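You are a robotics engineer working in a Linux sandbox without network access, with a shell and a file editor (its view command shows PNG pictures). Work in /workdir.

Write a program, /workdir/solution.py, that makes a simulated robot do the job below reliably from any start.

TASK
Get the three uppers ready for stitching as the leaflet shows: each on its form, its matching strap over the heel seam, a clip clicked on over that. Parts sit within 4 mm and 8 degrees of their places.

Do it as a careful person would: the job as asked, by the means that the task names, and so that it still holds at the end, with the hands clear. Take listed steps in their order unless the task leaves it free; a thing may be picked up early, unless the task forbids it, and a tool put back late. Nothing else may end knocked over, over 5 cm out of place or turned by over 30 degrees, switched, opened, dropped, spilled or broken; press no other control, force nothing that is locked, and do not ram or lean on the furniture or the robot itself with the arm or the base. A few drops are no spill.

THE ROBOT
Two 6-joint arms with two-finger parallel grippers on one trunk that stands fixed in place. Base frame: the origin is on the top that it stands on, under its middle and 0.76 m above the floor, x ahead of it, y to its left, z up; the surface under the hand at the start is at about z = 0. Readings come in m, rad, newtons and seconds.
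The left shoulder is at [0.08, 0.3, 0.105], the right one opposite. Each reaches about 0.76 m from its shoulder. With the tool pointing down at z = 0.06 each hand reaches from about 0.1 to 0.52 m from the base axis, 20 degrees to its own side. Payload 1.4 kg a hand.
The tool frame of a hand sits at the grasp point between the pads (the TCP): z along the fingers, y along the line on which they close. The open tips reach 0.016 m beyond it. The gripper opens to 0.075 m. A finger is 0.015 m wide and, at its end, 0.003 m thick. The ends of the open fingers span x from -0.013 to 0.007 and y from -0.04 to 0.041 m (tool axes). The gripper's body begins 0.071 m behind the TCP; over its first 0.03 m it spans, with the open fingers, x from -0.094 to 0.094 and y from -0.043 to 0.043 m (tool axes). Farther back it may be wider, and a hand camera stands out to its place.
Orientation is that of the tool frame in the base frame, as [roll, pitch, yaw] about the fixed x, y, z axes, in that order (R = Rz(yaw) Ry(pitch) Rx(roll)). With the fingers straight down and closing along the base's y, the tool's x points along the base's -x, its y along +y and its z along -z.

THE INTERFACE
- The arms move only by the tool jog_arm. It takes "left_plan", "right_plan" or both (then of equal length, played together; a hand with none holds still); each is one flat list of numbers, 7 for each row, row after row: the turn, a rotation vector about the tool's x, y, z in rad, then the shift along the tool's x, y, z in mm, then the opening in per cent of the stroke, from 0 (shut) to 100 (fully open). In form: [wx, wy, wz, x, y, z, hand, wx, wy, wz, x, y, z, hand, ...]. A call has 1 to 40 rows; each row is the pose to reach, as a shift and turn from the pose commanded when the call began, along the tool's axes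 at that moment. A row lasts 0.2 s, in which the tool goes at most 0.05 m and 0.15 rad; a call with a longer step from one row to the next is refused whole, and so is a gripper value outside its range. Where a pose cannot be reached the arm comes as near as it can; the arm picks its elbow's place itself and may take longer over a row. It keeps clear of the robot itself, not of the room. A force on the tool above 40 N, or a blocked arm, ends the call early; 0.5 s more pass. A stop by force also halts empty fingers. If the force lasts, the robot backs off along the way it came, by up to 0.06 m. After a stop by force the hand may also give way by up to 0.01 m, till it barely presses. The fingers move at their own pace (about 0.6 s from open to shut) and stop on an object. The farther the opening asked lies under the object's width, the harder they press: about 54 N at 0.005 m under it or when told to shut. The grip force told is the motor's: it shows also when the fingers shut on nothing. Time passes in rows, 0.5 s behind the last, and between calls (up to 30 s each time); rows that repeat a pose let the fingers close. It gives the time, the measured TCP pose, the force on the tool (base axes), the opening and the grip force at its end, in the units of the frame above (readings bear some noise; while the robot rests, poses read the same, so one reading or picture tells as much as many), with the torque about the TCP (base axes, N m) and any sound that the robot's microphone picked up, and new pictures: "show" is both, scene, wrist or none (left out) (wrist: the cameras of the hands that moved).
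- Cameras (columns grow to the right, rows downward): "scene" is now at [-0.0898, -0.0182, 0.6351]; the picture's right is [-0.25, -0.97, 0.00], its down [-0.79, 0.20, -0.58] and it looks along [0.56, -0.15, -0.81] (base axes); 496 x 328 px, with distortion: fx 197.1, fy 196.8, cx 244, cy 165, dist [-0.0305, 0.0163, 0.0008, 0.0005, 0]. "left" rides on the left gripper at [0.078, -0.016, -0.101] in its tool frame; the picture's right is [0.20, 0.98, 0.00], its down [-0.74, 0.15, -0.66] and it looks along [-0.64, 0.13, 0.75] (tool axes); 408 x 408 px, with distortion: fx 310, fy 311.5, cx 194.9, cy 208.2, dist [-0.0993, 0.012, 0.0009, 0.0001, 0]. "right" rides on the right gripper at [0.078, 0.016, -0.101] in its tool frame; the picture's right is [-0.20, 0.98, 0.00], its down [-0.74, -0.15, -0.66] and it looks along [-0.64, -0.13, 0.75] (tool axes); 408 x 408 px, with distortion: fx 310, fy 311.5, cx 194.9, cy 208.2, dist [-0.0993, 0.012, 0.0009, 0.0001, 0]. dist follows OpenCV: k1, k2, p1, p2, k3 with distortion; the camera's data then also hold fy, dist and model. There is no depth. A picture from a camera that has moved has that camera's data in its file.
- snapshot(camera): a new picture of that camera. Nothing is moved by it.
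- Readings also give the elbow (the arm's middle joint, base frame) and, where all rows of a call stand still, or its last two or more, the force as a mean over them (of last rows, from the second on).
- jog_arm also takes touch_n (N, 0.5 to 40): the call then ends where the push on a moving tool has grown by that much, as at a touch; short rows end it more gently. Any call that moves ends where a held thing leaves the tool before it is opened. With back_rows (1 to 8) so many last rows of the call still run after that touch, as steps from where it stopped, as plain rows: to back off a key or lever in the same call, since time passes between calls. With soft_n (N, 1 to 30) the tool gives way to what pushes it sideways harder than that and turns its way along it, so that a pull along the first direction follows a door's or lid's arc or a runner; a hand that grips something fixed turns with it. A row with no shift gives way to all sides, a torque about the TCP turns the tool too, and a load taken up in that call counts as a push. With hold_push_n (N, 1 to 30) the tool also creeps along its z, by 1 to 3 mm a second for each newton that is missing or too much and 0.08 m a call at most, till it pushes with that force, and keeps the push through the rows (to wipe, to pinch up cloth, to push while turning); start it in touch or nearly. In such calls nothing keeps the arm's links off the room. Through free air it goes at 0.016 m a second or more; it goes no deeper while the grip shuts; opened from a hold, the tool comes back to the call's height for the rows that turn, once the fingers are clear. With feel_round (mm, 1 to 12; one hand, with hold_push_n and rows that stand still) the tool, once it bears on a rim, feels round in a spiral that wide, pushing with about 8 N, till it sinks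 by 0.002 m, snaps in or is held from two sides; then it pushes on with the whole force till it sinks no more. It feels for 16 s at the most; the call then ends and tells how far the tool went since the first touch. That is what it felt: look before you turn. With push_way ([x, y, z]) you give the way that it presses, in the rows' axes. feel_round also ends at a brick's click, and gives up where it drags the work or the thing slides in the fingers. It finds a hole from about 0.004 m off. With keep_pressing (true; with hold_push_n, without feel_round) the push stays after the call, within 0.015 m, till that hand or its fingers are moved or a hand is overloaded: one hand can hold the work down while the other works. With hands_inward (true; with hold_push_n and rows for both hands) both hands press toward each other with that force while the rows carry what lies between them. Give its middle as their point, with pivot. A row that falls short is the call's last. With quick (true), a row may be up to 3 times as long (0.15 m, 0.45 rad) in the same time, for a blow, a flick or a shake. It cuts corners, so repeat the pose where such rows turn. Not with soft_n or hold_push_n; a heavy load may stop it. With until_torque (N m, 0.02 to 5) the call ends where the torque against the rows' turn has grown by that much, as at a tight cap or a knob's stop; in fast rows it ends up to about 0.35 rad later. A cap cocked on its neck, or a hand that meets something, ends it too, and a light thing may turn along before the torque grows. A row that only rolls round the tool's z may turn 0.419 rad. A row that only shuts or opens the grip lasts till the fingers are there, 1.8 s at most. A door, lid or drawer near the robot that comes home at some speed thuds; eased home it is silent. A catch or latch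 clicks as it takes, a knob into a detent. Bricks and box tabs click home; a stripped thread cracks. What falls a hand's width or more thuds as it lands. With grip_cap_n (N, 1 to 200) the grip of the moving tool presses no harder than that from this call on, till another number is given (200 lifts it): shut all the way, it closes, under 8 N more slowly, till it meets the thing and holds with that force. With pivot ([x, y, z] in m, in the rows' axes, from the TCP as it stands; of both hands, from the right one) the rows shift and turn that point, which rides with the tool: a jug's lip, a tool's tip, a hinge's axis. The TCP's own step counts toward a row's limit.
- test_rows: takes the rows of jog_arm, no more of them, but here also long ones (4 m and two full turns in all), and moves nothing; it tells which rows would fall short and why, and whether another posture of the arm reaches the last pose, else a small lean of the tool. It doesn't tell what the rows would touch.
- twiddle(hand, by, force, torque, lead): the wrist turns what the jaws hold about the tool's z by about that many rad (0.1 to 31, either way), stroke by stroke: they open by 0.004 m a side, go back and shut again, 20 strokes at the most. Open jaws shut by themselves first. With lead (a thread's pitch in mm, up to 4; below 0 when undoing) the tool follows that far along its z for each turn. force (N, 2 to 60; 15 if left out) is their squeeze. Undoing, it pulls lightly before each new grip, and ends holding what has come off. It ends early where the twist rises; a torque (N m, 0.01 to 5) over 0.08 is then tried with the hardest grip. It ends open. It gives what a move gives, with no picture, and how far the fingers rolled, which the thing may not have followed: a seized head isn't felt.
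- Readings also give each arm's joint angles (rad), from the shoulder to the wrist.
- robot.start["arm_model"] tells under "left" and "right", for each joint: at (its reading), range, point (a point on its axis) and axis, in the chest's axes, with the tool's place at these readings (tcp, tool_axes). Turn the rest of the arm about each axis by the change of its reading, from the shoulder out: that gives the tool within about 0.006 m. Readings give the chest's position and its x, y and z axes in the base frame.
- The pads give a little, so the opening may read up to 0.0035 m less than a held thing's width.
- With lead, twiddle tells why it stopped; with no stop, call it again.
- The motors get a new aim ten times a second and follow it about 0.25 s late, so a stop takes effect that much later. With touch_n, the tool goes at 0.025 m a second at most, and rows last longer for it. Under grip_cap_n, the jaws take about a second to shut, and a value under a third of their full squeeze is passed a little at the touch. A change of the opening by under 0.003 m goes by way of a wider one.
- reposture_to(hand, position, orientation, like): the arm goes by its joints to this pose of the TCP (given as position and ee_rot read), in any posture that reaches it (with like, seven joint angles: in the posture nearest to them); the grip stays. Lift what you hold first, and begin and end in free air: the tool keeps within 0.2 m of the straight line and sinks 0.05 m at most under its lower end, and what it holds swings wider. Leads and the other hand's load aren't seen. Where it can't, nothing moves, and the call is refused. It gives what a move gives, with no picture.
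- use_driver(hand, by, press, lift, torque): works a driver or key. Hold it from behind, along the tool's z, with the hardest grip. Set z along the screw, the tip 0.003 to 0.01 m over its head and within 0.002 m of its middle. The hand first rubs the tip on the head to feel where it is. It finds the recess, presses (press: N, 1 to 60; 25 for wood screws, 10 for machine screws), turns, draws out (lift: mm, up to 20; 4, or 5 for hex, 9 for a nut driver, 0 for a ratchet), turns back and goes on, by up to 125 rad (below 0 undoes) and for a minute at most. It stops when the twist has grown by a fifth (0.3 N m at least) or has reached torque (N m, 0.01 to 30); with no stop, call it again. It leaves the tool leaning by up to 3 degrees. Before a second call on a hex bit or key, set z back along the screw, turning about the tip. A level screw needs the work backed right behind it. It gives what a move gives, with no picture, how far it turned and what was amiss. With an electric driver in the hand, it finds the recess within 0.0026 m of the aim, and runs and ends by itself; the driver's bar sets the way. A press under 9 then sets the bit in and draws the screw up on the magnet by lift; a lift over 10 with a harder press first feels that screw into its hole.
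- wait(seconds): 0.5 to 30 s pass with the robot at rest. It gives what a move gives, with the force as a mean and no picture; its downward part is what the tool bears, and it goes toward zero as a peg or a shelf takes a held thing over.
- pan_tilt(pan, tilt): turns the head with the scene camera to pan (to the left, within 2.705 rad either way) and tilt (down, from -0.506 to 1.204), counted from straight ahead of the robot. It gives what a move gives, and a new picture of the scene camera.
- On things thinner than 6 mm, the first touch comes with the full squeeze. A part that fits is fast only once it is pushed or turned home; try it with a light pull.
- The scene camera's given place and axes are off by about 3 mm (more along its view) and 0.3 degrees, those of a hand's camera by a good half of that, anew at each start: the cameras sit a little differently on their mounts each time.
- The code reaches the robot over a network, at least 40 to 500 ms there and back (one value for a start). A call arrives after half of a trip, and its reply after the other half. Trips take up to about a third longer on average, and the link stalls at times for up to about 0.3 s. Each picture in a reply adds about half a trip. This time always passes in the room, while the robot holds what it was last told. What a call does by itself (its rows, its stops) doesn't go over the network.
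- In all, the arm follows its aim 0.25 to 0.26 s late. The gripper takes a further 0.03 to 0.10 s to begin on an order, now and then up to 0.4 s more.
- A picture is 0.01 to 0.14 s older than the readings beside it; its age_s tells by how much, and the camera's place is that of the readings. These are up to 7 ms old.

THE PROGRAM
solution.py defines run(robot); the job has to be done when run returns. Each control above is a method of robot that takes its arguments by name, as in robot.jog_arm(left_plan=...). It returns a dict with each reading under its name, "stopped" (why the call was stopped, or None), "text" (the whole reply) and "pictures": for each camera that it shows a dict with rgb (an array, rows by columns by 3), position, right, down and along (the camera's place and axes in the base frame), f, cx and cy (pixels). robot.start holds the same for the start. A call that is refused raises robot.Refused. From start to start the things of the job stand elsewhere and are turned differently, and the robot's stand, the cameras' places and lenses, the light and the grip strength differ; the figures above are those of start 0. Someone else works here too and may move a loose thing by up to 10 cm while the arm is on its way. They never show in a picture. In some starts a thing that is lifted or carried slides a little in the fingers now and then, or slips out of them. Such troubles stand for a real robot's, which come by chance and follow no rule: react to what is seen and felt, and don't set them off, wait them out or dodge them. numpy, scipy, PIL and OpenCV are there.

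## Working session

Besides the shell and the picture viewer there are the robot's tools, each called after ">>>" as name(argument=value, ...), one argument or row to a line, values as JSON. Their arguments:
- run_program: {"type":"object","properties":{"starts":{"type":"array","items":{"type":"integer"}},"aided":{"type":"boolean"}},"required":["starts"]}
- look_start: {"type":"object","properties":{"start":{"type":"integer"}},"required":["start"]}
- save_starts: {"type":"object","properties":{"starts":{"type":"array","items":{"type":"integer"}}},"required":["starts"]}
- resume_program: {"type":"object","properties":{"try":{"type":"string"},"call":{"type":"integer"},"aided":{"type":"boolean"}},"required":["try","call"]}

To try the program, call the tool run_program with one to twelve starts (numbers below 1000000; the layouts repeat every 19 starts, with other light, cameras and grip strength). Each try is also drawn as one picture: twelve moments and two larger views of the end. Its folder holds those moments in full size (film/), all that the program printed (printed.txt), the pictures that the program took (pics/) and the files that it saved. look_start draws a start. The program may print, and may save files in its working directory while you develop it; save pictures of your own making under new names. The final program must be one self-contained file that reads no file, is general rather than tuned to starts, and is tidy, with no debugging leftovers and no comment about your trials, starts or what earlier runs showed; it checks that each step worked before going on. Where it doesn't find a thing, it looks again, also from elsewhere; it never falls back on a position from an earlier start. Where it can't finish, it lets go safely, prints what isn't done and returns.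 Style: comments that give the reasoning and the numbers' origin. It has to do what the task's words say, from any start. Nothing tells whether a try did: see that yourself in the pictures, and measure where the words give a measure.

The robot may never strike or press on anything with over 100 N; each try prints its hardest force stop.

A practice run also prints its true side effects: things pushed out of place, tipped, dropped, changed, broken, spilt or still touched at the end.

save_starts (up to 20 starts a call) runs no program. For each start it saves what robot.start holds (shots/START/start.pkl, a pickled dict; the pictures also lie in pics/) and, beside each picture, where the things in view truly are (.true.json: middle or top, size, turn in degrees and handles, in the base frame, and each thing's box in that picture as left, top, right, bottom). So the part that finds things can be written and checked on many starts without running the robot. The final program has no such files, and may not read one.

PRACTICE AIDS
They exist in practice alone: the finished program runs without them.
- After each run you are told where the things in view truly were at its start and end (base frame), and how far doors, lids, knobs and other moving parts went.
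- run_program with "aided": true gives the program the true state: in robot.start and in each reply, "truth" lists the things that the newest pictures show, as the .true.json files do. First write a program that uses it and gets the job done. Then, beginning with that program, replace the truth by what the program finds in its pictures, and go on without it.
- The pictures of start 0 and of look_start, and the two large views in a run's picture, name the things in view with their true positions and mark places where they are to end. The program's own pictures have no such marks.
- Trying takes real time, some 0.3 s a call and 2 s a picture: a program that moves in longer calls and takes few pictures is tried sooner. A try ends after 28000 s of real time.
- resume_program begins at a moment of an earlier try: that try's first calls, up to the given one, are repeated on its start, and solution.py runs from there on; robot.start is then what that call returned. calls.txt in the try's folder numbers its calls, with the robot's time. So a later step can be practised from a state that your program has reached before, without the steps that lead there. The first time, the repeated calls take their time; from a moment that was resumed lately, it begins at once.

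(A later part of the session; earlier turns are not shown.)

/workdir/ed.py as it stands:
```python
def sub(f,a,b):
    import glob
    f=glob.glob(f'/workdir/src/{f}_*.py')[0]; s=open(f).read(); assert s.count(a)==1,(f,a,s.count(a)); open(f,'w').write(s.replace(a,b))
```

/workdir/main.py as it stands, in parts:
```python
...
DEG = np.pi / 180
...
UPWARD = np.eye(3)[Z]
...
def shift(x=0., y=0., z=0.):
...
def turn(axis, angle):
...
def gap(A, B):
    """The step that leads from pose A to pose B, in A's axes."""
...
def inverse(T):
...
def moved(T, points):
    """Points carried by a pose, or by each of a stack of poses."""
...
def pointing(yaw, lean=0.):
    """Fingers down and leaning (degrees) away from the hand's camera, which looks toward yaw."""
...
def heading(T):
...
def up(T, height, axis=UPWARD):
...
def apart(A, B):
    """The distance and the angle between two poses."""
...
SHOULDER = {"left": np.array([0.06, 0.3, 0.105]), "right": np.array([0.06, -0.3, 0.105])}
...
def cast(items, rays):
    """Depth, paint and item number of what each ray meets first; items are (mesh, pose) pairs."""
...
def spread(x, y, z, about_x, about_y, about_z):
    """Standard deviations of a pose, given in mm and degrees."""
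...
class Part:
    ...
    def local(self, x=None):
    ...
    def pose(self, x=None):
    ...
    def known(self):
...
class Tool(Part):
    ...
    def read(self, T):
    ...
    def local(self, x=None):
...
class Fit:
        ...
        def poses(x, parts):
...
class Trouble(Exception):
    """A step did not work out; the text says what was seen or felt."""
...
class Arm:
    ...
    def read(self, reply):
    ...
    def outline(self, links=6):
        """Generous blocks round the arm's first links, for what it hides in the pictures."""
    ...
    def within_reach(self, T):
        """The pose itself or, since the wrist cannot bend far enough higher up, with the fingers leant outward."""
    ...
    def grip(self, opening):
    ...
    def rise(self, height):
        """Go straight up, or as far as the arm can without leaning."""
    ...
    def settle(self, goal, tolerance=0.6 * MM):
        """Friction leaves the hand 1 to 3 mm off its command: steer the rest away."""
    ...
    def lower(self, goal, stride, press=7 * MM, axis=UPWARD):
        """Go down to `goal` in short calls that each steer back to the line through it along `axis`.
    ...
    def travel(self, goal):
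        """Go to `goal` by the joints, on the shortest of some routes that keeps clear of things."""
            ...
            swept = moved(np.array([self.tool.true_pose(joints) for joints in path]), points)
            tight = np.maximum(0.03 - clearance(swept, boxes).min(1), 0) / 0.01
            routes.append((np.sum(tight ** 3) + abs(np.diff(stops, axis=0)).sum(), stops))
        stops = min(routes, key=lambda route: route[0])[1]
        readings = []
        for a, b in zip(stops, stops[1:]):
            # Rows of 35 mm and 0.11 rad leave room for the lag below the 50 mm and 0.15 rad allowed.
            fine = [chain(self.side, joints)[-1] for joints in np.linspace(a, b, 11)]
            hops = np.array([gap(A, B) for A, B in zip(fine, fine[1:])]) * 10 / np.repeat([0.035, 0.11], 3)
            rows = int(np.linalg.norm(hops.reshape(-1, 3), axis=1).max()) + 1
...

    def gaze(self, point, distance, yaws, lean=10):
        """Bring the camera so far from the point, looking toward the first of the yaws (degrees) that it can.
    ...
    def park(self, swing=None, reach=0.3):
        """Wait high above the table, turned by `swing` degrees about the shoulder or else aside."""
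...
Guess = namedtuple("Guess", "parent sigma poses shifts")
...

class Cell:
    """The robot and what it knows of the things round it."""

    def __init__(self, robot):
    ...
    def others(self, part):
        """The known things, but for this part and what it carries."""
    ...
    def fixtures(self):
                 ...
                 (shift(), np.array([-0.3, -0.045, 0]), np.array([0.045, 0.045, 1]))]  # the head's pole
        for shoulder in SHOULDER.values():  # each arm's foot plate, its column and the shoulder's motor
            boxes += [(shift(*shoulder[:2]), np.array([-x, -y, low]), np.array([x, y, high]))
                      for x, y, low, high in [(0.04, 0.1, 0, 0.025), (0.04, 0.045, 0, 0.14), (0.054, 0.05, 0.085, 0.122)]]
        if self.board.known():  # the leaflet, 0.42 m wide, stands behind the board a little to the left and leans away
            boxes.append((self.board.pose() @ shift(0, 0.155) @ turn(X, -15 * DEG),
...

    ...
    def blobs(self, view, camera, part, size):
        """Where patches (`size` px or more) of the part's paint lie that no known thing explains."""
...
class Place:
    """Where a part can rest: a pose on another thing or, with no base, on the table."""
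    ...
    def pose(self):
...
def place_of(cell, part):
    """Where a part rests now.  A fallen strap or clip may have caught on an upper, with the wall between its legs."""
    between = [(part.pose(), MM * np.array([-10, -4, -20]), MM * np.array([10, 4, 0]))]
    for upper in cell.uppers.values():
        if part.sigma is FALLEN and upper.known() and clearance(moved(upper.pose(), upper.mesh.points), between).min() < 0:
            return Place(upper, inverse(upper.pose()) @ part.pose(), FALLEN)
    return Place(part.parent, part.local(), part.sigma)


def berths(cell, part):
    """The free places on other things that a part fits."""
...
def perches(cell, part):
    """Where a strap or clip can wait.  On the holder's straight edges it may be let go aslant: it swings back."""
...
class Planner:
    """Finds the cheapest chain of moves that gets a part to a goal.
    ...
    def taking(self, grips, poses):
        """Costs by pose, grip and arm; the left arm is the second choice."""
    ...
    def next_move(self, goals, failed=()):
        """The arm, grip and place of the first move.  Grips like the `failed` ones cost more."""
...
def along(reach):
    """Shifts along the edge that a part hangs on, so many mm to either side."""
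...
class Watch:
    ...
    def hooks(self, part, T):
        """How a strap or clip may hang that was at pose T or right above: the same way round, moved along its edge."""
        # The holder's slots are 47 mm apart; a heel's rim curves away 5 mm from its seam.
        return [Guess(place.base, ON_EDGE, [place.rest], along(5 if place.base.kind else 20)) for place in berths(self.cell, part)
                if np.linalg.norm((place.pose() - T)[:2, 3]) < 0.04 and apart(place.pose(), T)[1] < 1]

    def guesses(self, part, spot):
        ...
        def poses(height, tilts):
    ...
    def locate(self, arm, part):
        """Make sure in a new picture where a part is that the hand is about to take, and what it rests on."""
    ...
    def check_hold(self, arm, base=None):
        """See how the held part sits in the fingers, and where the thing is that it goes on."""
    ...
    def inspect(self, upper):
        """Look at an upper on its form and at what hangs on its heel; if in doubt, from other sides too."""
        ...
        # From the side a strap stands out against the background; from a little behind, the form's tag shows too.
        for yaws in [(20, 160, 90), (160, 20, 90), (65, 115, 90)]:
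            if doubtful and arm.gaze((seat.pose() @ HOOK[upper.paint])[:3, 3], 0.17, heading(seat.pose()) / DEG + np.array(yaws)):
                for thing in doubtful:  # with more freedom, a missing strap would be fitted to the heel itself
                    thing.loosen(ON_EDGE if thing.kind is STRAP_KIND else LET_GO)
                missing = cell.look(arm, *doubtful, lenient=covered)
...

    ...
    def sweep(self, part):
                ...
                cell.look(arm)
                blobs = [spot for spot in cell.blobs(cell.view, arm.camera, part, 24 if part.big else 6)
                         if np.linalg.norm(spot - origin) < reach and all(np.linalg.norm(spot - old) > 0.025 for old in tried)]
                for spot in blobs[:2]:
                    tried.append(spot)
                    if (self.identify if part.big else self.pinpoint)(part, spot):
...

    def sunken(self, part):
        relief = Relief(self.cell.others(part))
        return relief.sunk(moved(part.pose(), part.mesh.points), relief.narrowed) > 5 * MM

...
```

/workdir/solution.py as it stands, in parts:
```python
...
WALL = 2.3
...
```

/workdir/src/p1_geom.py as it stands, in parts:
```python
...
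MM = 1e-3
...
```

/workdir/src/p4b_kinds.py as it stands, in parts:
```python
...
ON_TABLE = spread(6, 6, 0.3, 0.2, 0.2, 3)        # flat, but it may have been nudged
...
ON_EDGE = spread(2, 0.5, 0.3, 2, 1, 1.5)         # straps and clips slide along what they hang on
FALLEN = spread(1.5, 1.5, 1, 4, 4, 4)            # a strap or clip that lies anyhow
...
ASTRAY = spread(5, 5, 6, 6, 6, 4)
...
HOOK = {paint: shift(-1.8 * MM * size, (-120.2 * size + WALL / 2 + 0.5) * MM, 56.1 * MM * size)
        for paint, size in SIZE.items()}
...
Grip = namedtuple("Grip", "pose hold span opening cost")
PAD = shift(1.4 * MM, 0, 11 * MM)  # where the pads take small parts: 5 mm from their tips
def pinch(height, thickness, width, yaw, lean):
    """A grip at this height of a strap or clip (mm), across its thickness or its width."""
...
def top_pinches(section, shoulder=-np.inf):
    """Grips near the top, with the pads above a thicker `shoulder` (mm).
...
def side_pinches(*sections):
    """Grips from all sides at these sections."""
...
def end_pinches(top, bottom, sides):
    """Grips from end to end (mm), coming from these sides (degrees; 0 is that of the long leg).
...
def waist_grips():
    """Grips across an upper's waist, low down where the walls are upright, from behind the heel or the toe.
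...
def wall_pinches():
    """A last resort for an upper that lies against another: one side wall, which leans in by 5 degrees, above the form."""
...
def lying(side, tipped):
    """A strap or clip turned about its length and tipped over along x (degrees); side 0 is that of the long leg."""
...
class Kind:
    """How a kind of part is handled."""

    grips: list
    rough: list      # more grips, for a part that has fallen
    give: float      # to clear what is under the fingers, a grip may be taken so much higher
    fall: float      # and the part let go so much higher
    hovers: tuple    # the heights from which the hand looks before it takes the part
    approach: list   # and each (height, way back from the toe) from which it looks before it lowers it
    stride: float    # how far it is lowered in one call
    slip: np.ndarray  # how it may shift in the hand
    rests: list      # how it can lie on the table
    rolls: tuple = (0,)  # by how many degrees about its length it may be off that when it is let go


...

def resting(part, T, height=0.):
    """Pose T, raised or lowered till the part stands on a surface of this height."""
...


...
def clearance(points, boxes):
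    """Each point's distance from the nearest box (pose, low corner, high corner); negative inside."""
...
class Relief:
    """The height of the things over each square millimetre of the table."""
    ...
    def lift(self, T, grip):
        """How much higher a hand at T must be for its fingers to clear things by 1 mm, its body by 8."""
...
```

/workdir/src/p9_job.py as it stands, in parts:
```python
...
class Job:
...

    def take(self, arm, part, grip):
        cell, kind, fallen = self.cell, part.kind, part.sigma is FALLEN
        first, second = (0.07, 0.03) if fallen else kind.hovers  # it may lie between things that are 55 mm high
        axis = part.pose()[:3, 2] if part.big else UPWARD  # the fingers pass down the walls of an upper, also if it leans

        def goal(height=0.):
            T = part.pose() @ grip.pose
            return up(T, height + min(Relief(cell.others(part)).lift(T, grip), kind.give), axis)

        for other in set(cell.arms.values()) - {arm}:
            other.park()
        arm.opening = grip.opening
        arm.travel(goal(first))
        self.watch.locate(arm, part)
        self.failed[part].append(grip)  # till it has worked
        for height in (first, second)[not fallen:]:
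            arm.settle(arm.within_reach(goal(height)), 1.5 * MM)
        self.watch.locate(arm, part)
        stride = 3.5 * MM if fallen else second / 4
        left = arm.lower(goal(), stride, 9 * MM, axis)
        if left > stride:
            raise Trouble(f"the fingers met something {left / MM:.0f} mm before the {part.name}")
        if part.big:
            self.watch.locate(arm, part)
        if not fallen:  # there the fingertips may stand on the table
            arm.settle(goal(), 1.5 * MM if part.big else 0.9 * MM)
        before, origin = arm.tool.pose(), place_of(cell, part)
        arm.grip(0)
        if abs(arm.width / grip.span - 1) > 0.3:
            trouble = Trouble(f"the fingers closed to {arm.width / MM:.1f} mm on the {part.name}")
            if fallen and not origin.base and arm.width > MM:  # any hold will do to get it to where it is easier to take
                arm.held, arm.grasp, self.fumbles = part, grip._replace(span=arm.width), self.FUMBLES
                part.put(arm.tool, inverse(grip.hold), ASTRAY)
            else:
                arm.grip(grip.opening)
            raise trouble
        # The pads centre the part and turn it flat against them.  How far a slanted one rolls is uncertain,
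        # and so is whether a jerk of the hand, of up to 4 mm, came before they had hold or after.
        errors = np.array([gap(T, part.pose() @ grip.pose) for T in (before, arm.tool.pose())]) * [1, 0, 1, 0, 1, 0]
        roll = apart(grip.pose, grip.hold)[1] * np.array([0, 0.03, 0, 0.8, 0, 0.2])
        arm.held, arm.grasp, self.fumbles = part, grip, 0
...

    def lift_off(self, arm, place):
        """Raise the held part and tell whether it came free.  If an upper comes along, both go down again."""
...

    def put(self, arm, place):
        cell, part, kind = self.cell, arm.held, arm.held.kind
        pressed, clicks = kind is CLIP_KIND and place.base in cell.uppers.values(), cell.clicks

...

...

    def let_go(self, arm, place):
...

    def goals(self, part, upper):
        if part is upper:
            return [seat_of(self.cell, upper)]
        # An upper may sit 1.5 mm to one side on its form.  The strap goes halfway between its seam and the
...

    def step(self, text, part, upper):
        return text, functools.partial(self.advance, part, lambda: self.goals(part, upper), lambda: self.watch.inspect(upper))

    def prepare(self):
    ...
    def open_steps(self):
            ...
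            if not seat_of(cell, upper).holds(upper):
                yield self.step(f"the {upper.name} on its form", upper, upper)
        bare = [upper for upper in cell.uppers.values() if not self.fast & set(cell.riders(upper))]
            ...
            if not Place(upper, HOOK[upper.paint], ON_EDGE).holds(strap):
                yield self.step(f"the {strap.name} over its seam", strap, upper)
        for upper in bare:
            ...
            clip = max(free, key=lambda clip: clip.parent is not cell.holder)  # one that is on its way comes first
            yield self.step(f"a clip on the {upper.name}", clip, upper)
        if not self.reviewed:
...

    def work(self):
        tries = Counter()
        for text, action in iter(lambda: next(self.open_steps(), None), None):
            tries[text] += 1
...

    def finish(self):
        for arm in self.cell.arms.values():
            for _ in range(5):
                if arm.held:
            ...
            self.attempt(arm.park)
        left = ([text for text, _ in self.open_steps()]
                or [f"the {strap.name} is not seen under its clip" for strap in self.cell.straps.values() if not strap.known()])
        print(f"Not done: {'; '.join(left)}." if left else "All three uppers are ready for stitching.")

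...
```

```bash
cd /workdir; grep -A40 "## take" runs/030_start72/trace.txt | cut -c1-170 | head -36; grep "^## " runs/030_start74/trace.txt | cut -c1-130;  grep -o "w[0-9]\.[0-9]" runs/030_start74/trace.txt | sort | uniq -c
```

```text
## take black upper right Ph8s-5 from None [293.9  20.9  -0.    0.   -0.  -87.7]
c18 t78 r n14 [237.8  42.6 100.1] F [-0.5 -0.8 -0.7] w23.3
  fit13 c19 black upper:195/196 board:58/59 fingers:84/84 cam [ 0.1 -0.8  2.6 -0.3 -0.3 -0.3]
c20 t81 r n3 [233.4  43.8  80.2] F [-0.3  1.   0.7] w23.3
c21 t82 r n1 [233.3  43.6  77.8] F [-0.2  0.   1.6] w23.3
  fit14 c22 black upper:225/226 board:34/34 fingers:84/84 cam [ 0.1 -0.1  0.1 -0.  -0.  -0. ]
c23 t85 r n1 [232.7  43.   68.1] F [0.  0.5 0.2] w23.3
c24 t86 r n1 [233.3  43.1  59.1] F [-0.4  0.1  0.2] w23.3
c25 t87 r n1 [232.7  42.6  48.8] F [ 1.  -0.6  0.5] w23.3
c26 t88 r n1 [233.3  43.5  38.8] F [ 0.  -0.4  0.5] w23.3
c27 t89 r n1 [233.9  43.1  36.2] F [0.1 0.3 0.3] w23.3
c28 t90 r n1 [233.6  42.6  36.6] F [-0.1  0.  -1. ] w23.3
  fit15 c29 black upper:276/283 board:5/5 fingers:94/94 cam [ 0.5 -0.2  0.3  0.  -0.  -0. ]
c30 t94 r n3 [233.3  43.4  36.5] F [-0.2 -0.6  4.1] w1.7
c31 t96 r n6 [232.7  42.6  65.5] F [ 1.1  0.7 -0.3] w1.6
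  fit16 c32 black upper:199/249 board:27/27 cam [ 0.2 -0.1  0.   0.   0.   0. ]
## hold black upper [-2.6  2.  -0.4  0.3  1.5  2.9]
## put black upper on board [ 341.4 -233.8   12.     0.1    0.2  -90.1] tilt 0
c33 t100 r n12 [ 288.4 -207.3   87.3] F [1.  0.2 0.3] w0.0
## Trouble: the black upper has left the fingers.
c34 t102 r n7 [ 288.  -207.4   87.5] F [-1.1  0.5 -0.3] w0.0 stopped in row 1 (right hand): the held thing left the tool; the commanded pose is now the measured one
c35 t106 r n15 [ 255.5 -529.2  166.9] F [-0.5 -0.1 -1. ] w0.0
  search17 c36 black upper True 6s 20/25 21/25 3/4 None [ 359.9 -201.3    0.     0.    -0.   -90.6] sig 0.3
c37 t119 r n15 [ 324.9 -210.3  154.2] F [-0.7 -1.   0.2] w74.9
  fit18 c38 board:271/321 fingers:132/146 cam [ 0.4 -1.  -0.1 -0.1 -0.   0.1]
  search19 c38 black upper True 18s 9/145 114/156 29/149 112/183 15/123 231/235 230/234 None [ 345.3 -202.7   22.3  -10.6  -10.5  -87.7] sig 6.0
c39 t141 r n12 [ 335.3 -224.8  176.2] F [-0.3 -0.2 -0.5] w74.9
  fit20 c40 board:175/321 fingers:168/170 cam [ 0.4 -1.1  0.  -0.3  0.2  0.2]
  fit21 c40 fingers:168/170 cam [ 0.  0. -0.  0.  0. -0.]
  search22 c40 black upper True 22s 104/211 164/273 168/209 160/206 355/357 353/355 None [ 346.1 -203.9   22.6  -10.4  -10.   -87.5] sig 6.0
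## Not done GIVEN UP the black upper on its form
c41 t170 r n23 [ 255.5 -528.1  169.1] F [ 0.4 -0.5  0.2] w74.9
END board [ 341.9 -231.8   -0.1] -90.1 None
END holder [ 134.2 -509.9    0. ] -80.3 None
END red upper [ 341.7 -568.3    0. ] 157.7 None
END black upper [ 346.1 -203.9   22.6] -87.8 None
## take black upper right Ph-8s5 from None [294.7  46.9   0.    0.   -0.  -77.2]
## hold black upper [ 0.5  0.2 -0.3 -0.9 -0.2  0.4]
## put black upper on board [ 292.2 -233.7   12.1   -0.     0.   -89.9] tilt 0
## hold black upper [ 0.7  0.4 -0.1 -0.8 -0.1  0.3]
## hold black upper [ 0.7  0.4  0.  -0.7 -0.1  0.3]
## let go black upper off [ 0.3 -0.1  0.1 -0.2 -0.   0. ]
## inspect black upper [ 0.1  0.3  0.   0.   0.  -0.1]
## take blue upper left Ph8s5 from None [301.7 224.9  -0.   -0.    0.  -80.7]
## hold blue upper [-0.1 -0.9  1.1  0.2  0.2  0.2]
## put blue upper on None [241.2 188.5   0.    0.    0.  -30. ] tilt 0
## let go blue upper off [ 0.7  0.3  0.7  0.  -0.5  0.1]
## take blue upper right Ph8s-5 from None [241.2 188.5   0.    0.    0.  -30. ]
## hold blue upper [-2.4  1.1 -4.  -0.4  0.9  3.1]
## put blue upper on board [ 294.9 -348.7   12.1   -0.     0.   -89.9] tilt 0
## hold blue upper [-3.1  1.1 -3.8 -0.3  0.9  3.4]
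## hold blue upper [-3.2  1.2 -3.8 -0.2  1.1  3.5]
## let go blue upper off [ 0.1  1.4  1.   0.2 -0.2 -0. ]
## inspect blue upper [-0.2  0.6  0.   0.   0.  -0. ]
## take red upper right Ph8s5 from None [ 426.5 -591.1   -0.    -0.     0.  -165.4]
## hold red upper [ 1.1  0.5  0.7 -0.   0.1  0.4]
## put red upper on board [ 288.9 -119.    12.2   -0.     0.1  -89.9] tilt 0
## hold red upper [ 1.3  0.5  0.8 -0.   0.1  0.3]
## hold red upper [ 1.4  0.5  0.8 -0.   0.   0.3]
## let go red upper off [-1.2 -0.3  0.7  0.1  0.2  0.3]
## inspect red upper [0.9 0.3 0.  0.  0.  0. ]
## All uppers on
## calls 155 cpu 104 time 346.8
     15 w1.7
     11 w2.0
     13 w2.1
     15 w2.3
```

```bash
cd /workdir && cp -r src bak/src030 && cat > e1.py <<'E'
from ed import sub
sub('p4b', "for angle in (slant, 0)], WALL * MM, 0.024,", "for angle in (slant, 0)], 2 * MM, 0.024,")
sub('p7', "        self.cost = total.min()\n", "")
E
python3 e1.py; python3 build.py; wc solution.py; awk 'length>120{print FILENAME":"FNR": "length}' src/*.py | wc -l; awk 'length>120{print substr(FILENAME,5,3)":"FNR":"$0}' src/*.py; sed -n 110,147p src/p1_geom.py; python3 -m pyflakes solution.py; cat build.py
```

```text
unused ['poses', 'shifts']
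  1989  14032 107046 solution.py
32
p3_:40:        """A paint's map without the doubtful: shadows reach 0.45 in that of black, and nothing else looks yellow or blue."""
p3_:212:        paints = np.array([cast([(self.mesh, self.back @ shift(*centre) @ T)], disc / disc[:, 2:])[1] for T in attitudes])
p4_:174:            weight = outline.clear / (1 + (miss / outline.slack / max(0.4, 0.2 * reach)) ** 2) / (0.5 * outline.slack) ** 2
p4b:49:    return [pinch(*section, yaw, lean) for section in sections for yaw in (0, 180, 90, 270) for lean in range(-180, 180, 15)]
p4b:88:    """A last resort for an upper that lies against another: one side wall, which leans in by 5 degrees, above the form."""
p4b:118:UPPER_KIND = Kind(waist_grips() + wall_pinches(), [], 16 * MM, 16 * MM, (0.065, 0.042), [(0.035, 0), (0.018, 0)], 4 * MM,
p5_:159:            path = np.vstack([np.linspace(a, b, int(abs(b - a).max() / 0.05) + 2)[1:] for a, b in zip(stops, stops[1:])])
p6_:62:                      for x, y, low, high in [(0.04, 0.1, 0, 0.025), (0.04, 0.045, 0, 0.14), (0.054, 0.05, 0.085, 0.122)]]
p6_:195:    return np.array([(a, b, 0) for a in np.arange(-x, x + pitch / 2, pitch) for b in np.arange(-y, y + pitch / 2, pitch)])
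p7_:30:        if part.sigma is FALLEN and upper.known() and clearance(moved(upper.pose(), upper.mesh.points), between).min() < 0:
p7_:40:    places = [Place(cell.holder, slot @ turn(Z, way), ON_EDGE) for slot in slots for way in (0, np.pi) if cell.holder.known()]
p7_:58:    return moved(cell.board.pose(), [(x, y, 0) for x in np.arange(-0.42, 0.43, pitch) for y in np.arange(-0.23, 0.1, pitch)])
p7_:72:        places += [Place(None, T, ON_TABLE if part.big else FALLEN, release, 0.6 + np.linalg.norm(T[:3, 3] - here) + abs(roll) / 100)
p7_:141:                taking, putting = self.taking(grips, [stop.pose() for stop in stops]), self.putting(grips, goals + stops)
p8_:44:        return [Guess(place.base, ON_EDGE, [place.rest], along(5 if place.base.kind else 20)) for place in berths(self.cell, part)
p8_:55:            return [resting(part, shift(*spot) @ turn(Z, yaw * DEG) @ turn(Y, tilt * DEG) @ shift(*-part.mesh.middle), height)
p8_:88:            poses = [shift(z=0.01) @ turn(Y, angle * DEG) @ shift(z=-0.01) @ part.local() for angle in range(-30, 31, 6)]
p8_:105:            if doubtful and arm.gaze((seat.pose() @ HOOK[upper.paint])[:3, 3], 0.17, heading(seat.pose()) / DEG + np.array(yaws)):
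p8_:125:        views = [holder.pose() @ turn(Z, side * DEG) @ shift(-0.04, 0, 0.12) @ pointing(0, 10) for side in range(-150, 180, 60)]
p8_:167:                    near = [blob for blob in cell.blobs(cell.view, arm.camera, part, 6) if np.linalg.norm(blob - spot) < 0.05]
p8_:172:        if not any(one.back[2, :3] @ other.back[2, :3] < np.cos(20 * DEG) for one, other in itertools.combinations(sights, 2)):
p8_:177:        # In mm², a part in the open gets 200 to 500, one against its own colour 80 to 150.  And it must rest on something.
p8_:184:        """Go over the table with the right hand's camera, outward from where the part was; each time from another side."""
p8_:194:                         if np.linalg.norm(spot - origin) < reach and all(np.linalg.norm(spot - old) > 0.025 for old in tried)]
p9_:22:        axis = part.pose()[:3, 2] if part.big else UPWARD  # the fingers pass down the walls of an upper, also if it leans
p9_:49:            if fallen and not origin.base and arm.width > MM:  # any hold will do to get it to where it is easier to take
p9_:60:        part.put(arm.tool, step(errors.mean(0)) @ inverse(grip.hold), np.linalg.norm([kind.slip, roll, errors.std(0)], axis=0))
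p9_:126:        self.put(arm, Planner(cell, part).next_move(places + (perches(cell, part) if self.fumbles < self.FUMBLES else []))[2])
p9_:171:        """For a part that has fallen into or against an upper: plan to set that aside and get the part off the board."""
p9_:185:        return text, functools.partial(self.advance, part, lambda: self.goals(part, upper), lambda: self.watch.inspect(upper))
p9_:207:            yield f"the {part.name} out of the way", functools.partial(self.advance, part, goals, lambda: self.errands.pop(0))
p9_:255:                or [f"the {strap.name} is not seen under its clip" for strap in self.cell.straps.values() if not strap.known()])
# ------------------------------------------------------------------------------- kinematics
# Link lengths and joint ranges as robot.start["arm_model"] gives them, without its fixed joint.

UPPER_ARM, FOREARM, FOREARM_BEND, WRIST, HAND, CRANK = 0.264, 0.25224, 0.24017, 0.07395, 0.1663, 0.044
# An elbow within 0.25 rad of straight counts as out of reach: there the tool is hard to steer.
JOINT_LOW = np.array([-2.583, -1.536, FOREARM_BEND + 0.25, -1.536, -1.536, -2.059])
JOINT_HIGH = np.array([3.019, 2.059, 3.054, 1.536, 1.536, 2.059])
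SHOULDER = {"left": np.array([0.06, 0.3, 0.105]), "right": np.array([0.06, -0.3, 0.105])}
LINKS = [((0, 0, 0), Z), ((0.02, 0, 0), Y), ((0, 0, UPPER_ARM), Y), ((-0.06, 0, 0.245), Y),
         ((0, 0, WRIST), X), ((0, 0, 0), Z)]


def chain(side, joints):
    """The poses of the six joints and of the tool."""
    poses = [shift(*SHOULDER[side])]
    for (offset, axis), angle in zip(LINKS, joints):
        poses.append(poses[-1] @ shift(*offset) @ turn(axis, angle))
    return poses[1:] + [poses[-1] @ shift(CRANK, 0, HAND)]


def solve_joints(side, T):
    """The joint angles for a tool pose, or for each of a stack of poses."""
    x, y, z = np.moveaxis(T[..., :3, :] @ [-CRANK, 0, -HAND, 1] - SHOULDER[side], -1, 0)  # the wrist
    swing = np.arctan2(y, x)
    pitch = np.arctan2(np.cos(swing) * T[..., 0, 2] + np.sin(swing) * T[..., 1, 2], T[..., 2, 2]) % (2 * np.pi)
    aside = [np.cos(swing) * T[..., 1, axis] - np.sin(swing) * T[..., 0, axis] for axis in (X, Y, Z)]
    out, high = np.hypot(x, y) - 0.02 - WRIST * np.sin(pitch), z - WRIST * np.cos(pitch)
    bend = np.arccos(np.clip((out ** 2 + high ** 2 - UPPER_ARM ** 2 - FOREARM ** 2) / (2 * UPPER_ARM * FOREARM), -1, 1))
    shoulder = np.arctan2(out, high) - np.arctan2(FOREARM * np.sin(bend), UPPER_ARM + FOREARM * np.cos(bend))
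    elbow = bend + FOREARM_BEND
    return np.stack([swing, shoulder, elbow, pitch - shoulder - elbow,
                     -np.arcsin(np.clip(aside[Z], -1, 1)), np.arctan2(aside[X], aside[Y])], -1)


def joint_margin(joints):
    """By how much the joints stay inside their ranges."""
    return np.minimum(joints - JOINT_LOW, JOINT_HIGH - joints).min(-1)

import glob,sys
src=''.join(open(f).read() for f in sorted(glob.glob('/workdir/src/p*.py')))
open('/workdir/main.py','w').write(src.rstrip()+'\n')
open('/workdir/solution.py','w').write(src.rstrip()+'\n'+''.join('\n\n'+open(f).read() for f in sys.argv[1:]))
import dis,builtins,types,importlib
sys.path.insert(0,'/workdir'); M=importlib.import_module('main'); used=set()
def walk(c):
    for i in dis.get_instructions(c):
        if i.opname in('LOAD_GLOBAL','LOAD_NAME','LOAD_ATTR'): used.add(i.argval)
        if i.opname=='LOAD_GLOBAL' and not hasattr(M,i.argval) and not hasattr(builtins,i.argval): print('UNDEFINED',i.argval,c.co_name)
    for k in c.co_consts:
        if isinstance(k,types.CodeType): walk(k)
walk(compile(src,'main','exec'))
un=[n for n in vars(M) if not n.startswith('__') and n not in used and n!='run']+[n for c in vars(M).values() if isinstance(c,type) and c.__module__=='main' for n in vars(c) if not n.startswith('_') and n not in used]
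if un: print('unused',un)
python3.13: No module named pyflakes
```

```bash
cd /workdir && cat > e1.py <<'E'
from ed import sub
# ---- p3
sub('p3', '''"""A paint's map without the doubtful: shadows reach 0.45 in that of black, and nothing else looks yellow or blue."""''',
 '''"""A paint's map without the doubtful: shadows reach 0.45 in black's, but nothing looks yellow or blue."""''')
sub('p3', """        paints = np.array([cast([(self.mesh, self.back @ shift(*centre) @ T)], disc / disc[:, 2:])[1] for T in attitudes])
""", """        paints = np.array([cast([(self.mesh, T)], disc / disc[:, 2:])[1] for T in self.back @ shift(*centre) @ attitudes])
""".replace("for T in self.back @ shift(*centre) @ attitudes])", "for T in poses])").replace("        paints =", "        poses = self.back @ shift(*centre) @ attitudes\n        paints ="))
# ---- p4
sub('p4', """            weight = outline.clear / (1 + (miss / outline.slack / max(0.4, 0.2 * reach)) ** 2) / (0.5 * outline.slack) ** 2
""", """            far = miss / outline.slack / max(0.4, 0.2 * reach)
            weight = outline.clear / (1 + far ** 2) / (0.5 * outline.slack) ** 2
""")
# ---- p4b
sub('p4b', """    return [pinch(*section, yaw, lean) for section in sections for yaw in (0, 180, 90, 270) for lean in range(-180, 180, 15)]
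""", """    return [pinch(*section, yaw, lean)
            for section in sections for yaw in (0, 180, 90, 270) for lean in range(-180, 180, 15)]
""")
sub('p4b', '''    """A last resort for an upper that lies against another: one side wall, which leans in by 5 degrees, above the form."""
''', '''    """A last resort for an upper that lies against another: grips of one side wall, above the form's top.

    The wall leans in by 5 degrees there, and the gripper reads 2 mm on it."""
''')
sub('p4b', """        grips.append(Grip(*[wall @ turn(Y, angle * DEG) @ pointing(yaw, lean) for angle in (slant, 0)], 2 * MM, 0.024,
                          4 + abs(lean - 8) / 100 + (slant / 12) ** 2))
""", """        pose, hold = [wall @ turn(Y, angle * DEG) @ pointing(yaw, lean) for angle in (slant, 0)]
        grips.append(Grip(pose, hold, 2 * MM, 24 * MM, 4 + abs(lean - 8) / 100 + (slant / 12) ** 2))
""")
sub('p4b', """    grips: list
    rough: list      # more grips, for a part that has fallen
    give: float      # to clear what is under the fingers, a grip may be taken so much higher
    fall: float      # and the part let go so much higher
    hovers: tuple    # the heights from which the hand looks before it takes the part
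    approach: list   # and each (height, way back from the toe) from which it looks before it lowers it
    stride: float    # how far it is lowered in one call
    slip: np.ndarray  # how it may shift in the hand
    rests: list      # how it can lie on the table
    rolls: tuple = (0,)  # by how many degrees about its length it may be off that when it is let go
""", """    grips: list
    rough: list          # more grips, for a part that has fallen
    give: float          # to clear what is under the fingers, a grip may be taken so much higher
    fall: float          # and the part let go so much higher
    hovers: tuple        # the heights from which the hand looks before it takes the part
    approach: list       # and each (height, way back from the toe) from which it looks before it lowers it
    stride: float        # how far it is lowered in one call
    slip: np.ndarray     # how it may shift in the hand
    rests: list          # how it can lie on the table
    rolls: tuple = (0,)  # by how many degrees about its length it may be off that when it is let go
""")
src=open('/workdir/src/p4b_kinds.py').read()
a=src.index("UPPER_KIND = Kind("); b=src.index("def resting(")
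sub('p4b', src[a:b], '''# A form is 15 mm high and narrows toward its top, so it guides an upper that is let go over it.
UPPER_KIND = Kind(
    grips=waist_grips() + wall_pinches(), rough=[], give=16 * MM, fall=16 * MM,
    hovers=(0.065, 0.042), approach=[(0.035, 0), (0.018, 0)], stride=4 * MM,
    slip=spread(2, 0.5, 3, 1.5, 2.5, 1.5), rests=[np.eye(4)])
# The long leg (44 mm) goes down outside the heel first and then comes in, till the short one (22 mm) is over the rim.
STRAP_KIND = Kind(
    grips=top_pinches((-4.3, 8.4, 15)), give=6 * MM, fall=13 * MM,
    rough=(side_pinches((-4.3, 8.4, 15), (-11, 8.5, 15), (-17, 8.7, 15))
           + end_pinches(1.9, -44, range(-105, 106, 15)) + end_pinches(1.9, -22, range(150, 211, 15))),
    hovers=(0.04, 0.018), approach=[(0.057, 0.006), (0.028, 0.004), (0.027, 0)], stride=2.5 * MM,
    slip=spread(0.4, 0.3, 2, 1.5, 3, 1.5), rests=[lying(90, 90), lying(-90, 90), lying(0, 88.5), lying(180, 93)])
# The pads take the tab and stay 2.8 mm clear of the bow.  A clip on its face must be rolled onto its side first.
CLIP_ENDS = end_pinches(14.9, -16.5, range(0, 360, 15))
CLIP_KIND = Kind(
    grips=top_pinches((9, 4.9, 12), shoulder=4.5) + CLIP_ENDS, give=6 * MM, fall=5 * MM,
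    rough=side_pinches((10, 4.9, 12), (-4, 13.2, 13)) + CLIP_ENDS,
    hovers=(0.04, 0.016), approach=[(0.035, 0), (0.02, 0)], stride=2 * MM, slip=spread(0.4, 0.3, 2, 1.5, 3, 1.5),
    rests=[lying(90, 90), lying(-90, 90), lying(0, 104), lying(180, 104), lying(0, 0)], rolls=(0, 25, -25))


''')
# ---- p5
sub('p5', """            path = np.vstack([np.linspace(a, b, int(abs(b - a).max() / 0.05) + 2)[1:] for a, b in zip(stops, stops[1:])])
""", """            path = np.vstack([np.linspace(a, b, int(abs(b - a).max() / 0.05) + 2)[1:]
                              for a, b in itertools.pairwise(stops)])
""")
sub('p5', "        for a, b in zip(stops, stops[1:]):\n", "        for a, b in itertools.pairwise(stops):\n")
sub('p5', "for A, B in zip(fine, fine[1:])", "for A, B in itertools.pairwise(fine)")
sub('p5', """            tight = np.maximum(0.03 - clearance(swept, boxes).min(1), 0) / 0.01
""", """            tight = np.maximum(0.03 - clearance(swept, boxes).min(1), 0) / 0.01  # the arm sags by up to 10 mm
""")
# ---- p6
sub('p6', """        for shoulder in SHOULDER.values():  # each arm's foot plate, its column and the shoulder's motor
            boxes += [(shift(*shoulder[:2]), np.array([-x, -y, low]), np.array([x, y, high]))
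                      for x, y, low, high in [(0.04, 0.1, 0, 0.025), (0.04, 0.045, 0, 0.14), (0.054, 0.05, 0.085, 0.122)]]
""", """        boxes += [(shift(*shoulder[:2]), np.array([-x, -y, low]), np.array([x, y, high]))
                  for shoulder in SHOULDER.values() for x, y, low, high in ARM_BASE]
""")
sub('p6', """

class Cell:""", """
# Half length, half width, bottom and top of an arm's foot plate, its column and the shoulder's motor.
ARM_BASE = [(0.04, 0.1, 0, 0.025), (0.04, 0.045, 0, 0.14), (0.054, 0.05, 0.085, 0.122)]


class Cell:""")
sub('p6', """    return np.array([(a, b, 0) for a in np.arange(-x, x + pitch / 2, pitch) for b in np.arange(-y, y + pitch / 2, pitch)])
""", """    return np.array(list(itertools.product(*[np.arange(-half, half + pitch / 2, pitch) for half in (x, y, 0)])))
""")
# ---- p7
sub('p7', """    for upper in cell.uppers.values():
        if part.sigma is FALLEN and upper.known() and clearance(moved(upper.pose(), upper.mesh.points), between).min() < 0:
""", """    for upper in cell.uppers.values() if part.sigma is FALLEN else []:
        if upper.known() and clearance(moved(upper.pose(), upper.mesh.points), between).min() < 0:
""")
sub('p7', """    places = [Place(cell.holder, slot @ turn(Z, way), ON_EDGE) for slot in slots for way in (0, np.pi) if cell.holder.known()]
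""", """    places = [Place(cell.holder, slot @ turn(Z, way), ON_EDGE)
              for slot in slots for way in (0, np.pi) if cell.holder.known()]
""")
sub('p7', """    return moved(cell.board.pose(), [(x, y, 0) for x in np.arange(-0.42, 0.43, pitch) for y in np.arange(-0.23, 0.1, pitch)])
""", """    points = itertools.product(np.arange(-0.42, 0.43, pitch), np.arange(-0.23, 0.1, pitch), [0])
    return moved(cell.board.pose(), list(points))
""")
sub('p7', """        places += [Place(None, T, ON_TABLE if part.big else FALLEN, release, 0.6 + np.linalg.norm(T[:3, 3] - here) + abs(roll) / 100)
                   for T in poses[clearance(moved(poses, outline), boxes).min(1) > 0.03]]
""", """        for T in poses[clearance(moved(poses, outline), boxes).min(1) > 0.03]:
            cost = 0.6 + np.linalg.norm(T[:3, 3] - here) + abs(roll) / 100
            places.append(Place(None, T, ON_TABLE if part.big else FALLEN, release, cost))
""")
sub('p7', """                taking, putting = self.taking(grips, [stop.pose() for stop in stops]), self.putting(grips, goals + stops)
                ahead = np.r_[np.zeros(len(goals)), np.full(len(stops), np.inf)][:, None, None]
                for _ in range(3):
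""", """                taking = self.taking(grips, [stop.pose() for stop in stops])
                putting = self.putting(grips, goals + stops)
                ahead = np.r_[np.zeros(len(goals)), np.full(len(stops), np.inf)][:, None, None]
                for _ in range(3):  # what is still to pay from each place, with up to three more moves
""")
# ---- p8
sub('p8', '''        """How a strap or clip may hang that was at pose T or right above: the same way round, moved along its edge."""
        # The holder's slots are 47 mm apart; a heel's rim curves away 5 mm from its seam.
        return [Guess(place.base, ON_EDGE, [place.rest], along(5 if place.base.kind else 20)) for place in berths(self.cell, part)
''', '''        """How a strap or clip may hang that was at pose T or right above: the same way round, moved along its edge."""
        # The holder's slots are 47 mm apart; a heel's rim curves away 5 mm from its seam.
        return [Guess(place.base, ON_EDGE, [place.rest], along(5 if place.base.kind else 20))
                for place in berths(self.cell, part)
''')
sub('p8', """            return [resting(part, shift(*spot) @ turn(Z, yaw * DEG) @ turn(Y, tilt * DEG) @ shift(*-part.mesh.middle), height)
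                    for yaw in np.arange(0, 360, 7.5) for tilt in tilts]
""", """            attitudes = [turn(Z, yaw * DEG) @ turn(Y, tilt * DEG) for yaw in np.arange(0, 360, 7.5) for tilt in tilts]
            return [resting(part, shift(*spot) @ T @ shift(*-part.mesh.middle), height) for T in attitudes]
""")
sub('p8', """            poses = [shift(z=0.01) @ turn(Y, angle * DEG) @ shift(z=-0.01) @ part.local() for angle in range(-30, 31, 6)]
""", """            poses = [PAD @ turn(Y, angle * DEG) @ inverse(PAD) @ part.local() for angle in range(-30, 31, 6)]
""")
sub('p8', """        for yaws in [(20, 160, 90), (160, 20, 90), (65, 115, 90)]:
            if doubtful and arm.gaze((seat.pose() @ HOOK[upper.paint])[:3, 3], 0.17, heading(seat.pose()) / DEG + np.array(yaws)):
""", """        for yaws in [(20, 160, 90), (160, 20, 90), (65, 115, 90)]:
            heel = seat.pose() @ HOOK[upper.paint]
            if doubtful and arm.gaze(heel[:3, 3], 0.17, heading(heel) / DEG + np.array(yaws)):
""")
sub('p8', """        views = [holder.pose() @ turn(Z, side * DEG) @ shift(-0.04, 0, 0.12) @ pointing(0, 10) for side in range(-150, 180, 60)]
""", """        views = [holder.pose() @ turn(Z, side * DEG) @ shift(-0.04, 0, 0.12) @ pointing(0, 10)
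                 for side in range(-150, 180, 60)]
""")
sub('p8', """                    near = [blob for blob in cell.blobs(cell.view, arm.camera, part, 6) if np.linalg.norm(blob - spot) < 0.05]
                    if not near:
                        return False
                    spot = near[0]
""", """                    blobs = cell.blobs(cell.view, arm.camera, part, 6)
                    spot = next((blob for blob in blobs if np.linalg.norm(blob - spot) < 0.05), None)
                    if spot is None:
                        return False
""")
sub('p8', """        if not any(one.back[2, :3] @ other.back[2, :3] < np.cos(20 * DEG) for one, other in itertools.combinations(sights, 2)):
""", """        if all(a.back[2, :3] @ b.back[2, :3] > np.cos(20 * DEG) for a, b in itertools.combinations(sights, 2)):
""")
sub('p8', """        # In mm², a part in the open gets 200 to 500, one against its own colour 80 to 150.  And it must rest on something.
""", """        # A part in the open gets 200 to 500 mm², one against its own colour 80 to 150.  And it cannot float.
""")
sub('p8', '''"""Go over the table with the right hand's camera, outward from where the part was; each time from another side."""''',
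 '''"""Go over the table with the right hand's camera, outward from where the part was; each time from a new side."""''')
sub('p8', """                blobs = [spot for spot in cell.blobs(cell.view, arm.camera, part, 24 if part.big else 6)
                         if np.linalg.norm(spot - origin) < reach and all(np.linalg.norm(spot - old) > 0.025 for old in tried)]
""", """                blobs = [spot for spot in cell.blobs(cell.view, arm.camera, part, 24 if part.big else 6)
                         if np.linalg.norm(spot - origin) < reach
                         and all(np.linalg.norm(spot - old) > 0.025 for old in tried)]
""")
sub('p8', "    def sunken(self, part):\n", '    def sunken(self, part):\n        """Whether the part, where it is believed to be, would be inside something."""\n')
# ---- p9
src=open('/workdir/src/p9_job.py').read()
a=src.index("    def take(self"); b=src.index("    def lift_off(")
sub('p9', src[a:b], '''    def take(self, arm, part, grip):
        """Pick a part up, and see that it came free and how it sits in the fingers."""
        fallen = part.sigma is FALLEN
        for other in set(self.cell.arms.values()) - {arm}:
            other.park()
        self.reach_for(arm, part, grip)
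        origin = place_of(self.cell, part)
        self.close_on(arm, part, grip, origin)
        if not self.lift_off(arm, origin):
            self.let_go(arm, origin)
            self.watch.inspect(origin.base)
            raise Trouble(f"the {origin.base.name} came along with the {part.name}")
        self.fast.discard(part)
        if fallen:
            arm.rise(0.075 - part.kind.approach[0][0])
        self.watch.check_hold(arm)
        self.failed[part].clear()

    def reach_for(self, arm, part, grip):
        """Bring the open fingers round a part, with a new picture at each stage."""
        kind, fallen = part.kind, part.sigma is FALLEN
        first, second = (0.07, 0.03) if fallen else kind.hovers  # it may lie between things that are 55 mm high
        axis = part.pose()[:3, 2] if part.big else UPWARD  # the fingers pass down an upper's walls, also if it leans

        def goal(height=0.):
            T = part.pose() @ grip.pose
            return up(T, height + min(Relief(self.cell.others(part)).lift(T, grip), kind.give), axis)

        arm.opening = grip.opening
        arm.travel(goal(first))
        self.watch.locate(arm, part)
        self.failed[part].append(grip)  # till it has worked
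        for height in (second,) if not fallen else (first, second):
            arm.settle(arm.within_reach(goal(height)), 1.5 * MM)
        self.watch.locate(arm, part)
        stride = 3.5 * MM if fallen else second / 4
        left = arm.lower(goal(), stride, 9 * MM, axis)
        if left > stride:
            raise Trouble(f"the fingers met something {left / MM:.0f} mm before the {part.name}")
        if part.big:
            self.watch.locate(arm, part)
        if not fallen:  # there the fingertips may stand on the table
            arm.settle(goal(), 1.5 * MM if part.big else 0.9 * MM)

    def close_on(self, arm, part, grip, origin):
        """Shut the fingers; their width tells whether they have the part as planned."""
        before = arm.tool.pose()
        arm.grip(0)
        if abs(arm.width / grip.span - 1) > 0.3:
            trouble = Trouble(f"the fingers closed to {arm.width / MM:.1f} mm on the {part.name}")
            if part.sigma is FALLEN and not origin.base and arm.width > MM:
                # Any hold will do to get it to where it is easier to take.
                arm.held, arm.grasp, self.fumbles = part, grip._replace(span=arm.width), self.FUMBLES
                part.put(arm.tool, inverse(grip.hold), ASTRAY)
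            else:
                arm.grip(grip.opening)
            raise trouble
        # The pads centre the part and turn it flat against them.  How far a slanted one rolls is uncertain,
        # and so is whether a jerk of the hand, of up to 4 mm, came before they had hold or after.
        errors = np.array([gap(T, part.pose() @ grip.pose) for T in (before, arm.tool.pose())]) * [1, 0, 1, 0, 1, 0]
        roll = apart(grip.pose, grip.hold)[1] * np.array([0, 0.03, 0, 0.8, 0, 0.2])
        sigma = np.linalg.norm([part.kind.slip, roll, errors.std(0)], axis=0)
        arm.held, arm.grasp, self.fumbles = part, grip, 0
        part.put(arm.tool, step(errors.mean(0)) @ inverse(grip.hold), sigma)

''')
sub('p9', "for height in (second,) if not fallen else (first, second):", "for height in (first, second) if fallen else (second,):")
sub('p9', """        self.put(arm, Planner(cell, part).next_move(places + (perches(cell, part) if self.fumbles < self.FUMBLES else []))[2])
""", """        if self.fumbles < self.FUMBLES:
            places += perches(cell, part)
        self.put(arm, Planner(cell, part).next_move(places)[2])
""")
sub('p9', '''"""For a part that has fallen into or against an upper: plan to set that aside and get the part off the board."""''',
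 '''"""If a part has fallen into or against an upper, plan to set that aside and get the part off the board."""''')
sub('p9', """    def step(self, text, part, upper):
        return text, functools.partial(self.advance, part, lambda: self.goals(part, upper), lambda: self.watch.inspect(upper))
""", """    def fitting(self, part, upper):
        \"\"\"The action that brings a part nearer to its place on this upper, or the upper to its form.\"\"\"
        return lambda: self.advance(part, lambda: self.goals(part, upper), lambda: self.watch.inspect(upper))
""")
sub('p9', 'yield self.step(f"the {upper.name} on its form", upper, upper)', 'yield f"the {upper.name} on its form", self.fitting(upper, upper)')
sub('p9', 'yield self.step(f"the {strap.name} over its seam", strap, upper)', 'yield f"the {strap.name} over its seam", self.fitting(strap, upper)')
sub('p9', 'yield self.step(f"a clip on the {upper.name}", clip, upper)', 'yield f"a clip on the {upper.name}", self.fitting(clip, upper)')
sub('p9', """            yield f"the {part.name} out of the way", functools.partial(self.advance, part, goals, lambda: self.errands.pop(0))
""", """            done = functools.partial(self.errands.pop, 0)
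            yield f"the {part.name} out of the way", functools.partial(self.advance, part, goals, done)
""")
sub('p9', """        left = ([text for text, _ in self.open_steps()]
                or [f"the {strap.name} is not seen under its clip" for strap in self.cell.straps.values() if not strap.known()])
""", """        unseen = [strap for strap in self.cell.straps.values() if not strap.known()]
        left = [text for text, _ in self.open_steps()] or [f"the {strap.name} under its clip" for strap in unseen]
""")
sub('p9', "    def put(self, arm, place):\n", '    def put(self, arm, place):\n        """Bring the held part to a place, with a new picture at each stage, lower it and let go."""\n')
sub('p9', "    def goals(self, part, upper):\n", '    def goals(self, part, upper):\n        """Where a part belongs: the upper on its form, a strap or a clip over that upper\'s seam."""\n')
sub('p9', "    def work(self):\n", '    def work(self):\n        """Always do the first open step, so that one that has come undone is done again."""\n')
sub('p9', "    def finish(self):\n", '    def finish(self):\n        """Set down what is still held, take the hands clear and tell what is not done."""\n')
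E
python3 e1.py; python3 build.py;  awk 'length>120{print substr(FILENAME,5,3)":"FNR":"$0}' src/*.py; cat dryall.sh; sed -n 1,200p dry.py | head -70
```

```text
unused ['poses', 'shifts']
p8_:187:        """Go over the table with the right hand's camera, outward from where the part was; each time from a new side."""
export OMP_NUM_THREADS=1 OPENBLAS_NUM_THREADS=1; (python3 dry.py 0 1 2 3 4 5 6 7 8 9 > v/d1.txt 2>&1 &  python3 dry.py 10 11 12 13 14 15 16 17 18 > v/d2.txt 2>&1; wait); cat v/d1.txt v/d2.txt | cut -c1-400 | head -50
"""Dry run with an ideal arm and no vision: checks logic, reach and routes."""
import sys,pickle,json,glob,time,numpy as np
import main as M
from main import *
np.set_printoptions(precision=0,suppress=True,linewidth=200)
def gname(part, g):
    z, x, y = g.hold[:3, 2], g.hold[:3, 0], g.hold[:3, 1]
    if part.kind is UPPER_KIND:
        z, x = g.pose[:3, 2], g.pose[:3, 0]
        return ("H" if g.pose[1,3]<-.05 else "")+f'{"h" if x[1]<0 else "t"}{np.arcsin(-np.sign(x[1])*z[1])/DEG:.0f}'+(f's{np.arcsin(z[0])/DEG:.0f}' if abs(z[0])>.01 else '')
    if abs(y[2]) > .9: return f'E{np.arctan2(-z[0], z[1])/DEG:.0f}' + (f'r{gap(g.hold, g.pose)[5]/DEG:.0f}' if apart(g.hold, g.pose)[1] > .1 else '')
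    yaw = np.arctan2(-y[0], y[1]); z = turn(Z, -yaw)[:3, :3] @ z; d = gap(g.hold, g.pose)[3:]/DEG
    return f'{"AWBV"[round(yaw/DEG/90)%4]}{np.arctan2(z[0], -z[2])/DEG:.0f}' + (f'r{d[2]:.0f}s{d[0]:.0f}' if g.opening-g.span < .01399 or abs(d).max() > 1 else '') + ('low' if moved(g.hold, [1.4*MM, 0, .011])[2] < (-.01 if part.kind is STRAP_KIND else 0) else '')
def truth(n):
    d={}
    for f in glob.glob(f'/workdir/shots/{n}/pics/*.true.json'):
        for t in json.load(open(f))['things']: d[t['name']]=t
    return d
EXTRA={1:dict(centre=[.255,-.675],yaw=-55),6:dict(centre=[.24,-.62],yaw=-90),11:dict(centre=[.059,-.611],yaw=-122),18:dict(centre=[.266,-.609],yaw=-76)}
class R:
    class Refused(Exception): pass
    def __init__(s,n):
        s.start=pickle.load(open(f'/workdir/shots/{n}/start.pkl','rb')); s.r={k:v for k,v in s.start.items() if k!='pictures'}; s.rows=0; s.calls=0; s.worst=[]; s.out=[]
    def pan_tilt(s,**k): return dict(s.r,pictures={'scene':None})
    def snapshot(s,camera): return {'pictures':{camera:None}}
    def jog_arm(s,**k):
        side='right' if 'right_plan' in k else 'left'; rows=np.reshape(k[side+'_plan'],(-1,7)); arm=s.cell.arms[side]; T0=P=arm.reading; s.calls+=1
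        assert len(rows)<=40
        for r in rows:
            T=T0@step(np.r_[r[3:6]*MM,r[:3]]); d=apart(P,T); P=T; s.rows+=1
            if d[0]>0.05 or d[1]>0.15: raise s.Refused(f'step {d*1e3}')
            m=joint_margin(solve_joints(side,T))
            if m<-0.001: s.out.append(f'unreachable row {T[:3,3]*1e3} {m:.3f}')
            if len(rows)>10:
                pts=moved(T,np.vstack([BODY[::2],arm.fingers.mesh.points]+([moved(arm.held.local(),arm.held.mesh.points[::10])] if arm.held else [])))
                B=s.cell.obstacles(arm.held); c=np.array([clearance(pts,[b]) for b in B]); s.worst.append((c.min(),f'c{s.calls} box{np.unravel_index(c.argmin(),c.shape)[0]} {T[:3,3]*1e3}'))
        s.r[side+'_position']=T[:3,3]; s.r[side+'_ee_rot']=Rotation.from_matrix(T[:3,:3]).as_euler('xyz')
        o=rows[-1,6]/100*0.075
        s.r[side+'_grip_width']=o if o>0 else s.span
        s.r['heard']='snap' if arm.held and arm.held.kind is CLIP_KIND and 0.06<arm.held.pose()[2,3]<0.073 and len(rows)==1 else None
        return dict(s.r,stopped=None)
def setup(n):
    t=truth(n); r=R(n); job=Job(r); cell=r.cell=job.cell
    if 'strap holder' not in t: t['strap holder']=EXTRA[n]
    if 'red moulded upper' not in t: t['red moulded upper']=dict(centre=[.42,-.6],yaw=-170)
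    def P(k): return shift(*t[k]['centre'][:2])@turn(Z,t[k]['yaw']*DEG)
    L=np.array(t['leaflet']['centre'][:2]); bx=0.34 if L[0]>0.57 else 0.29; by=min((-0.229,-0.28,-0.33,-0.38),key=lambda y:abs(y-(L[1]-0.012)))
    def find(*parts):
        for p in parts:
            p.put(None,shift(bx,by)@turn(Z,-90*DEG) if p is cell.board else P('strap holder') if p is cell.holder else P(NAMES[p.paint]+' moulded upper'),ON_TABLE)
        for a in cell.arms.values(): a.park()
    cell.find=find; cell.snap=lambda arm:setattr(cell,'view',None); cell.look=lambda arm,*w,**k:(setattr(cell,'view',None),[])[1]
    def search(view,camera,part,guesses):
        if part.kind is STRAP_KIND: part.put(cell.holder,STRAP_SLOTS[[BLACK,BLUE,RED].index(part.paint)],ON_EDGE)
        return True
    cell.search=search; job.watch.refind=lambda *a:None
    take,put=job.take,job.put
    name=gname
    def tk(arm,part,g):
        r.span=g.span; l=Relief(cell.others(part)).lift(part.pose()@g.pose,g)
        r.out.append(f'{part.name[:3]}{part.name.split()[-1][0].upper()}{"L" if arm.side=="left" else ""} {name(part,g)}'+(f'^{l*1e3:.0f}' if l>.0005 else '')); take(arm,part,g)
    def pt(arm,p):
        part=arm.held; l=Relief(cell.others(part)).lift(p.pose()@p.release@inverse(part.local()),arm.grasp)
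        if l>.0005: r.out[-1]+=f'v{l*1e3:.0f}'
        if p.cost or p.base is cell.holder: r.out[-1]+=f'>{p.base.name[:5] if p.base else p.pose()[:2,3]*1e3}'+(f'/{np.arcsin(p.release[0,2])/DEG:.0f}' if p.release[0,2] else '')
        put(arm,p)
    job.take,job.put=tk,pt
    M.print=lambda *a,**k: r.out.append(a[0]) if not a[0].startswith('All') else None
    return r,job,cell
def dry(n):
```

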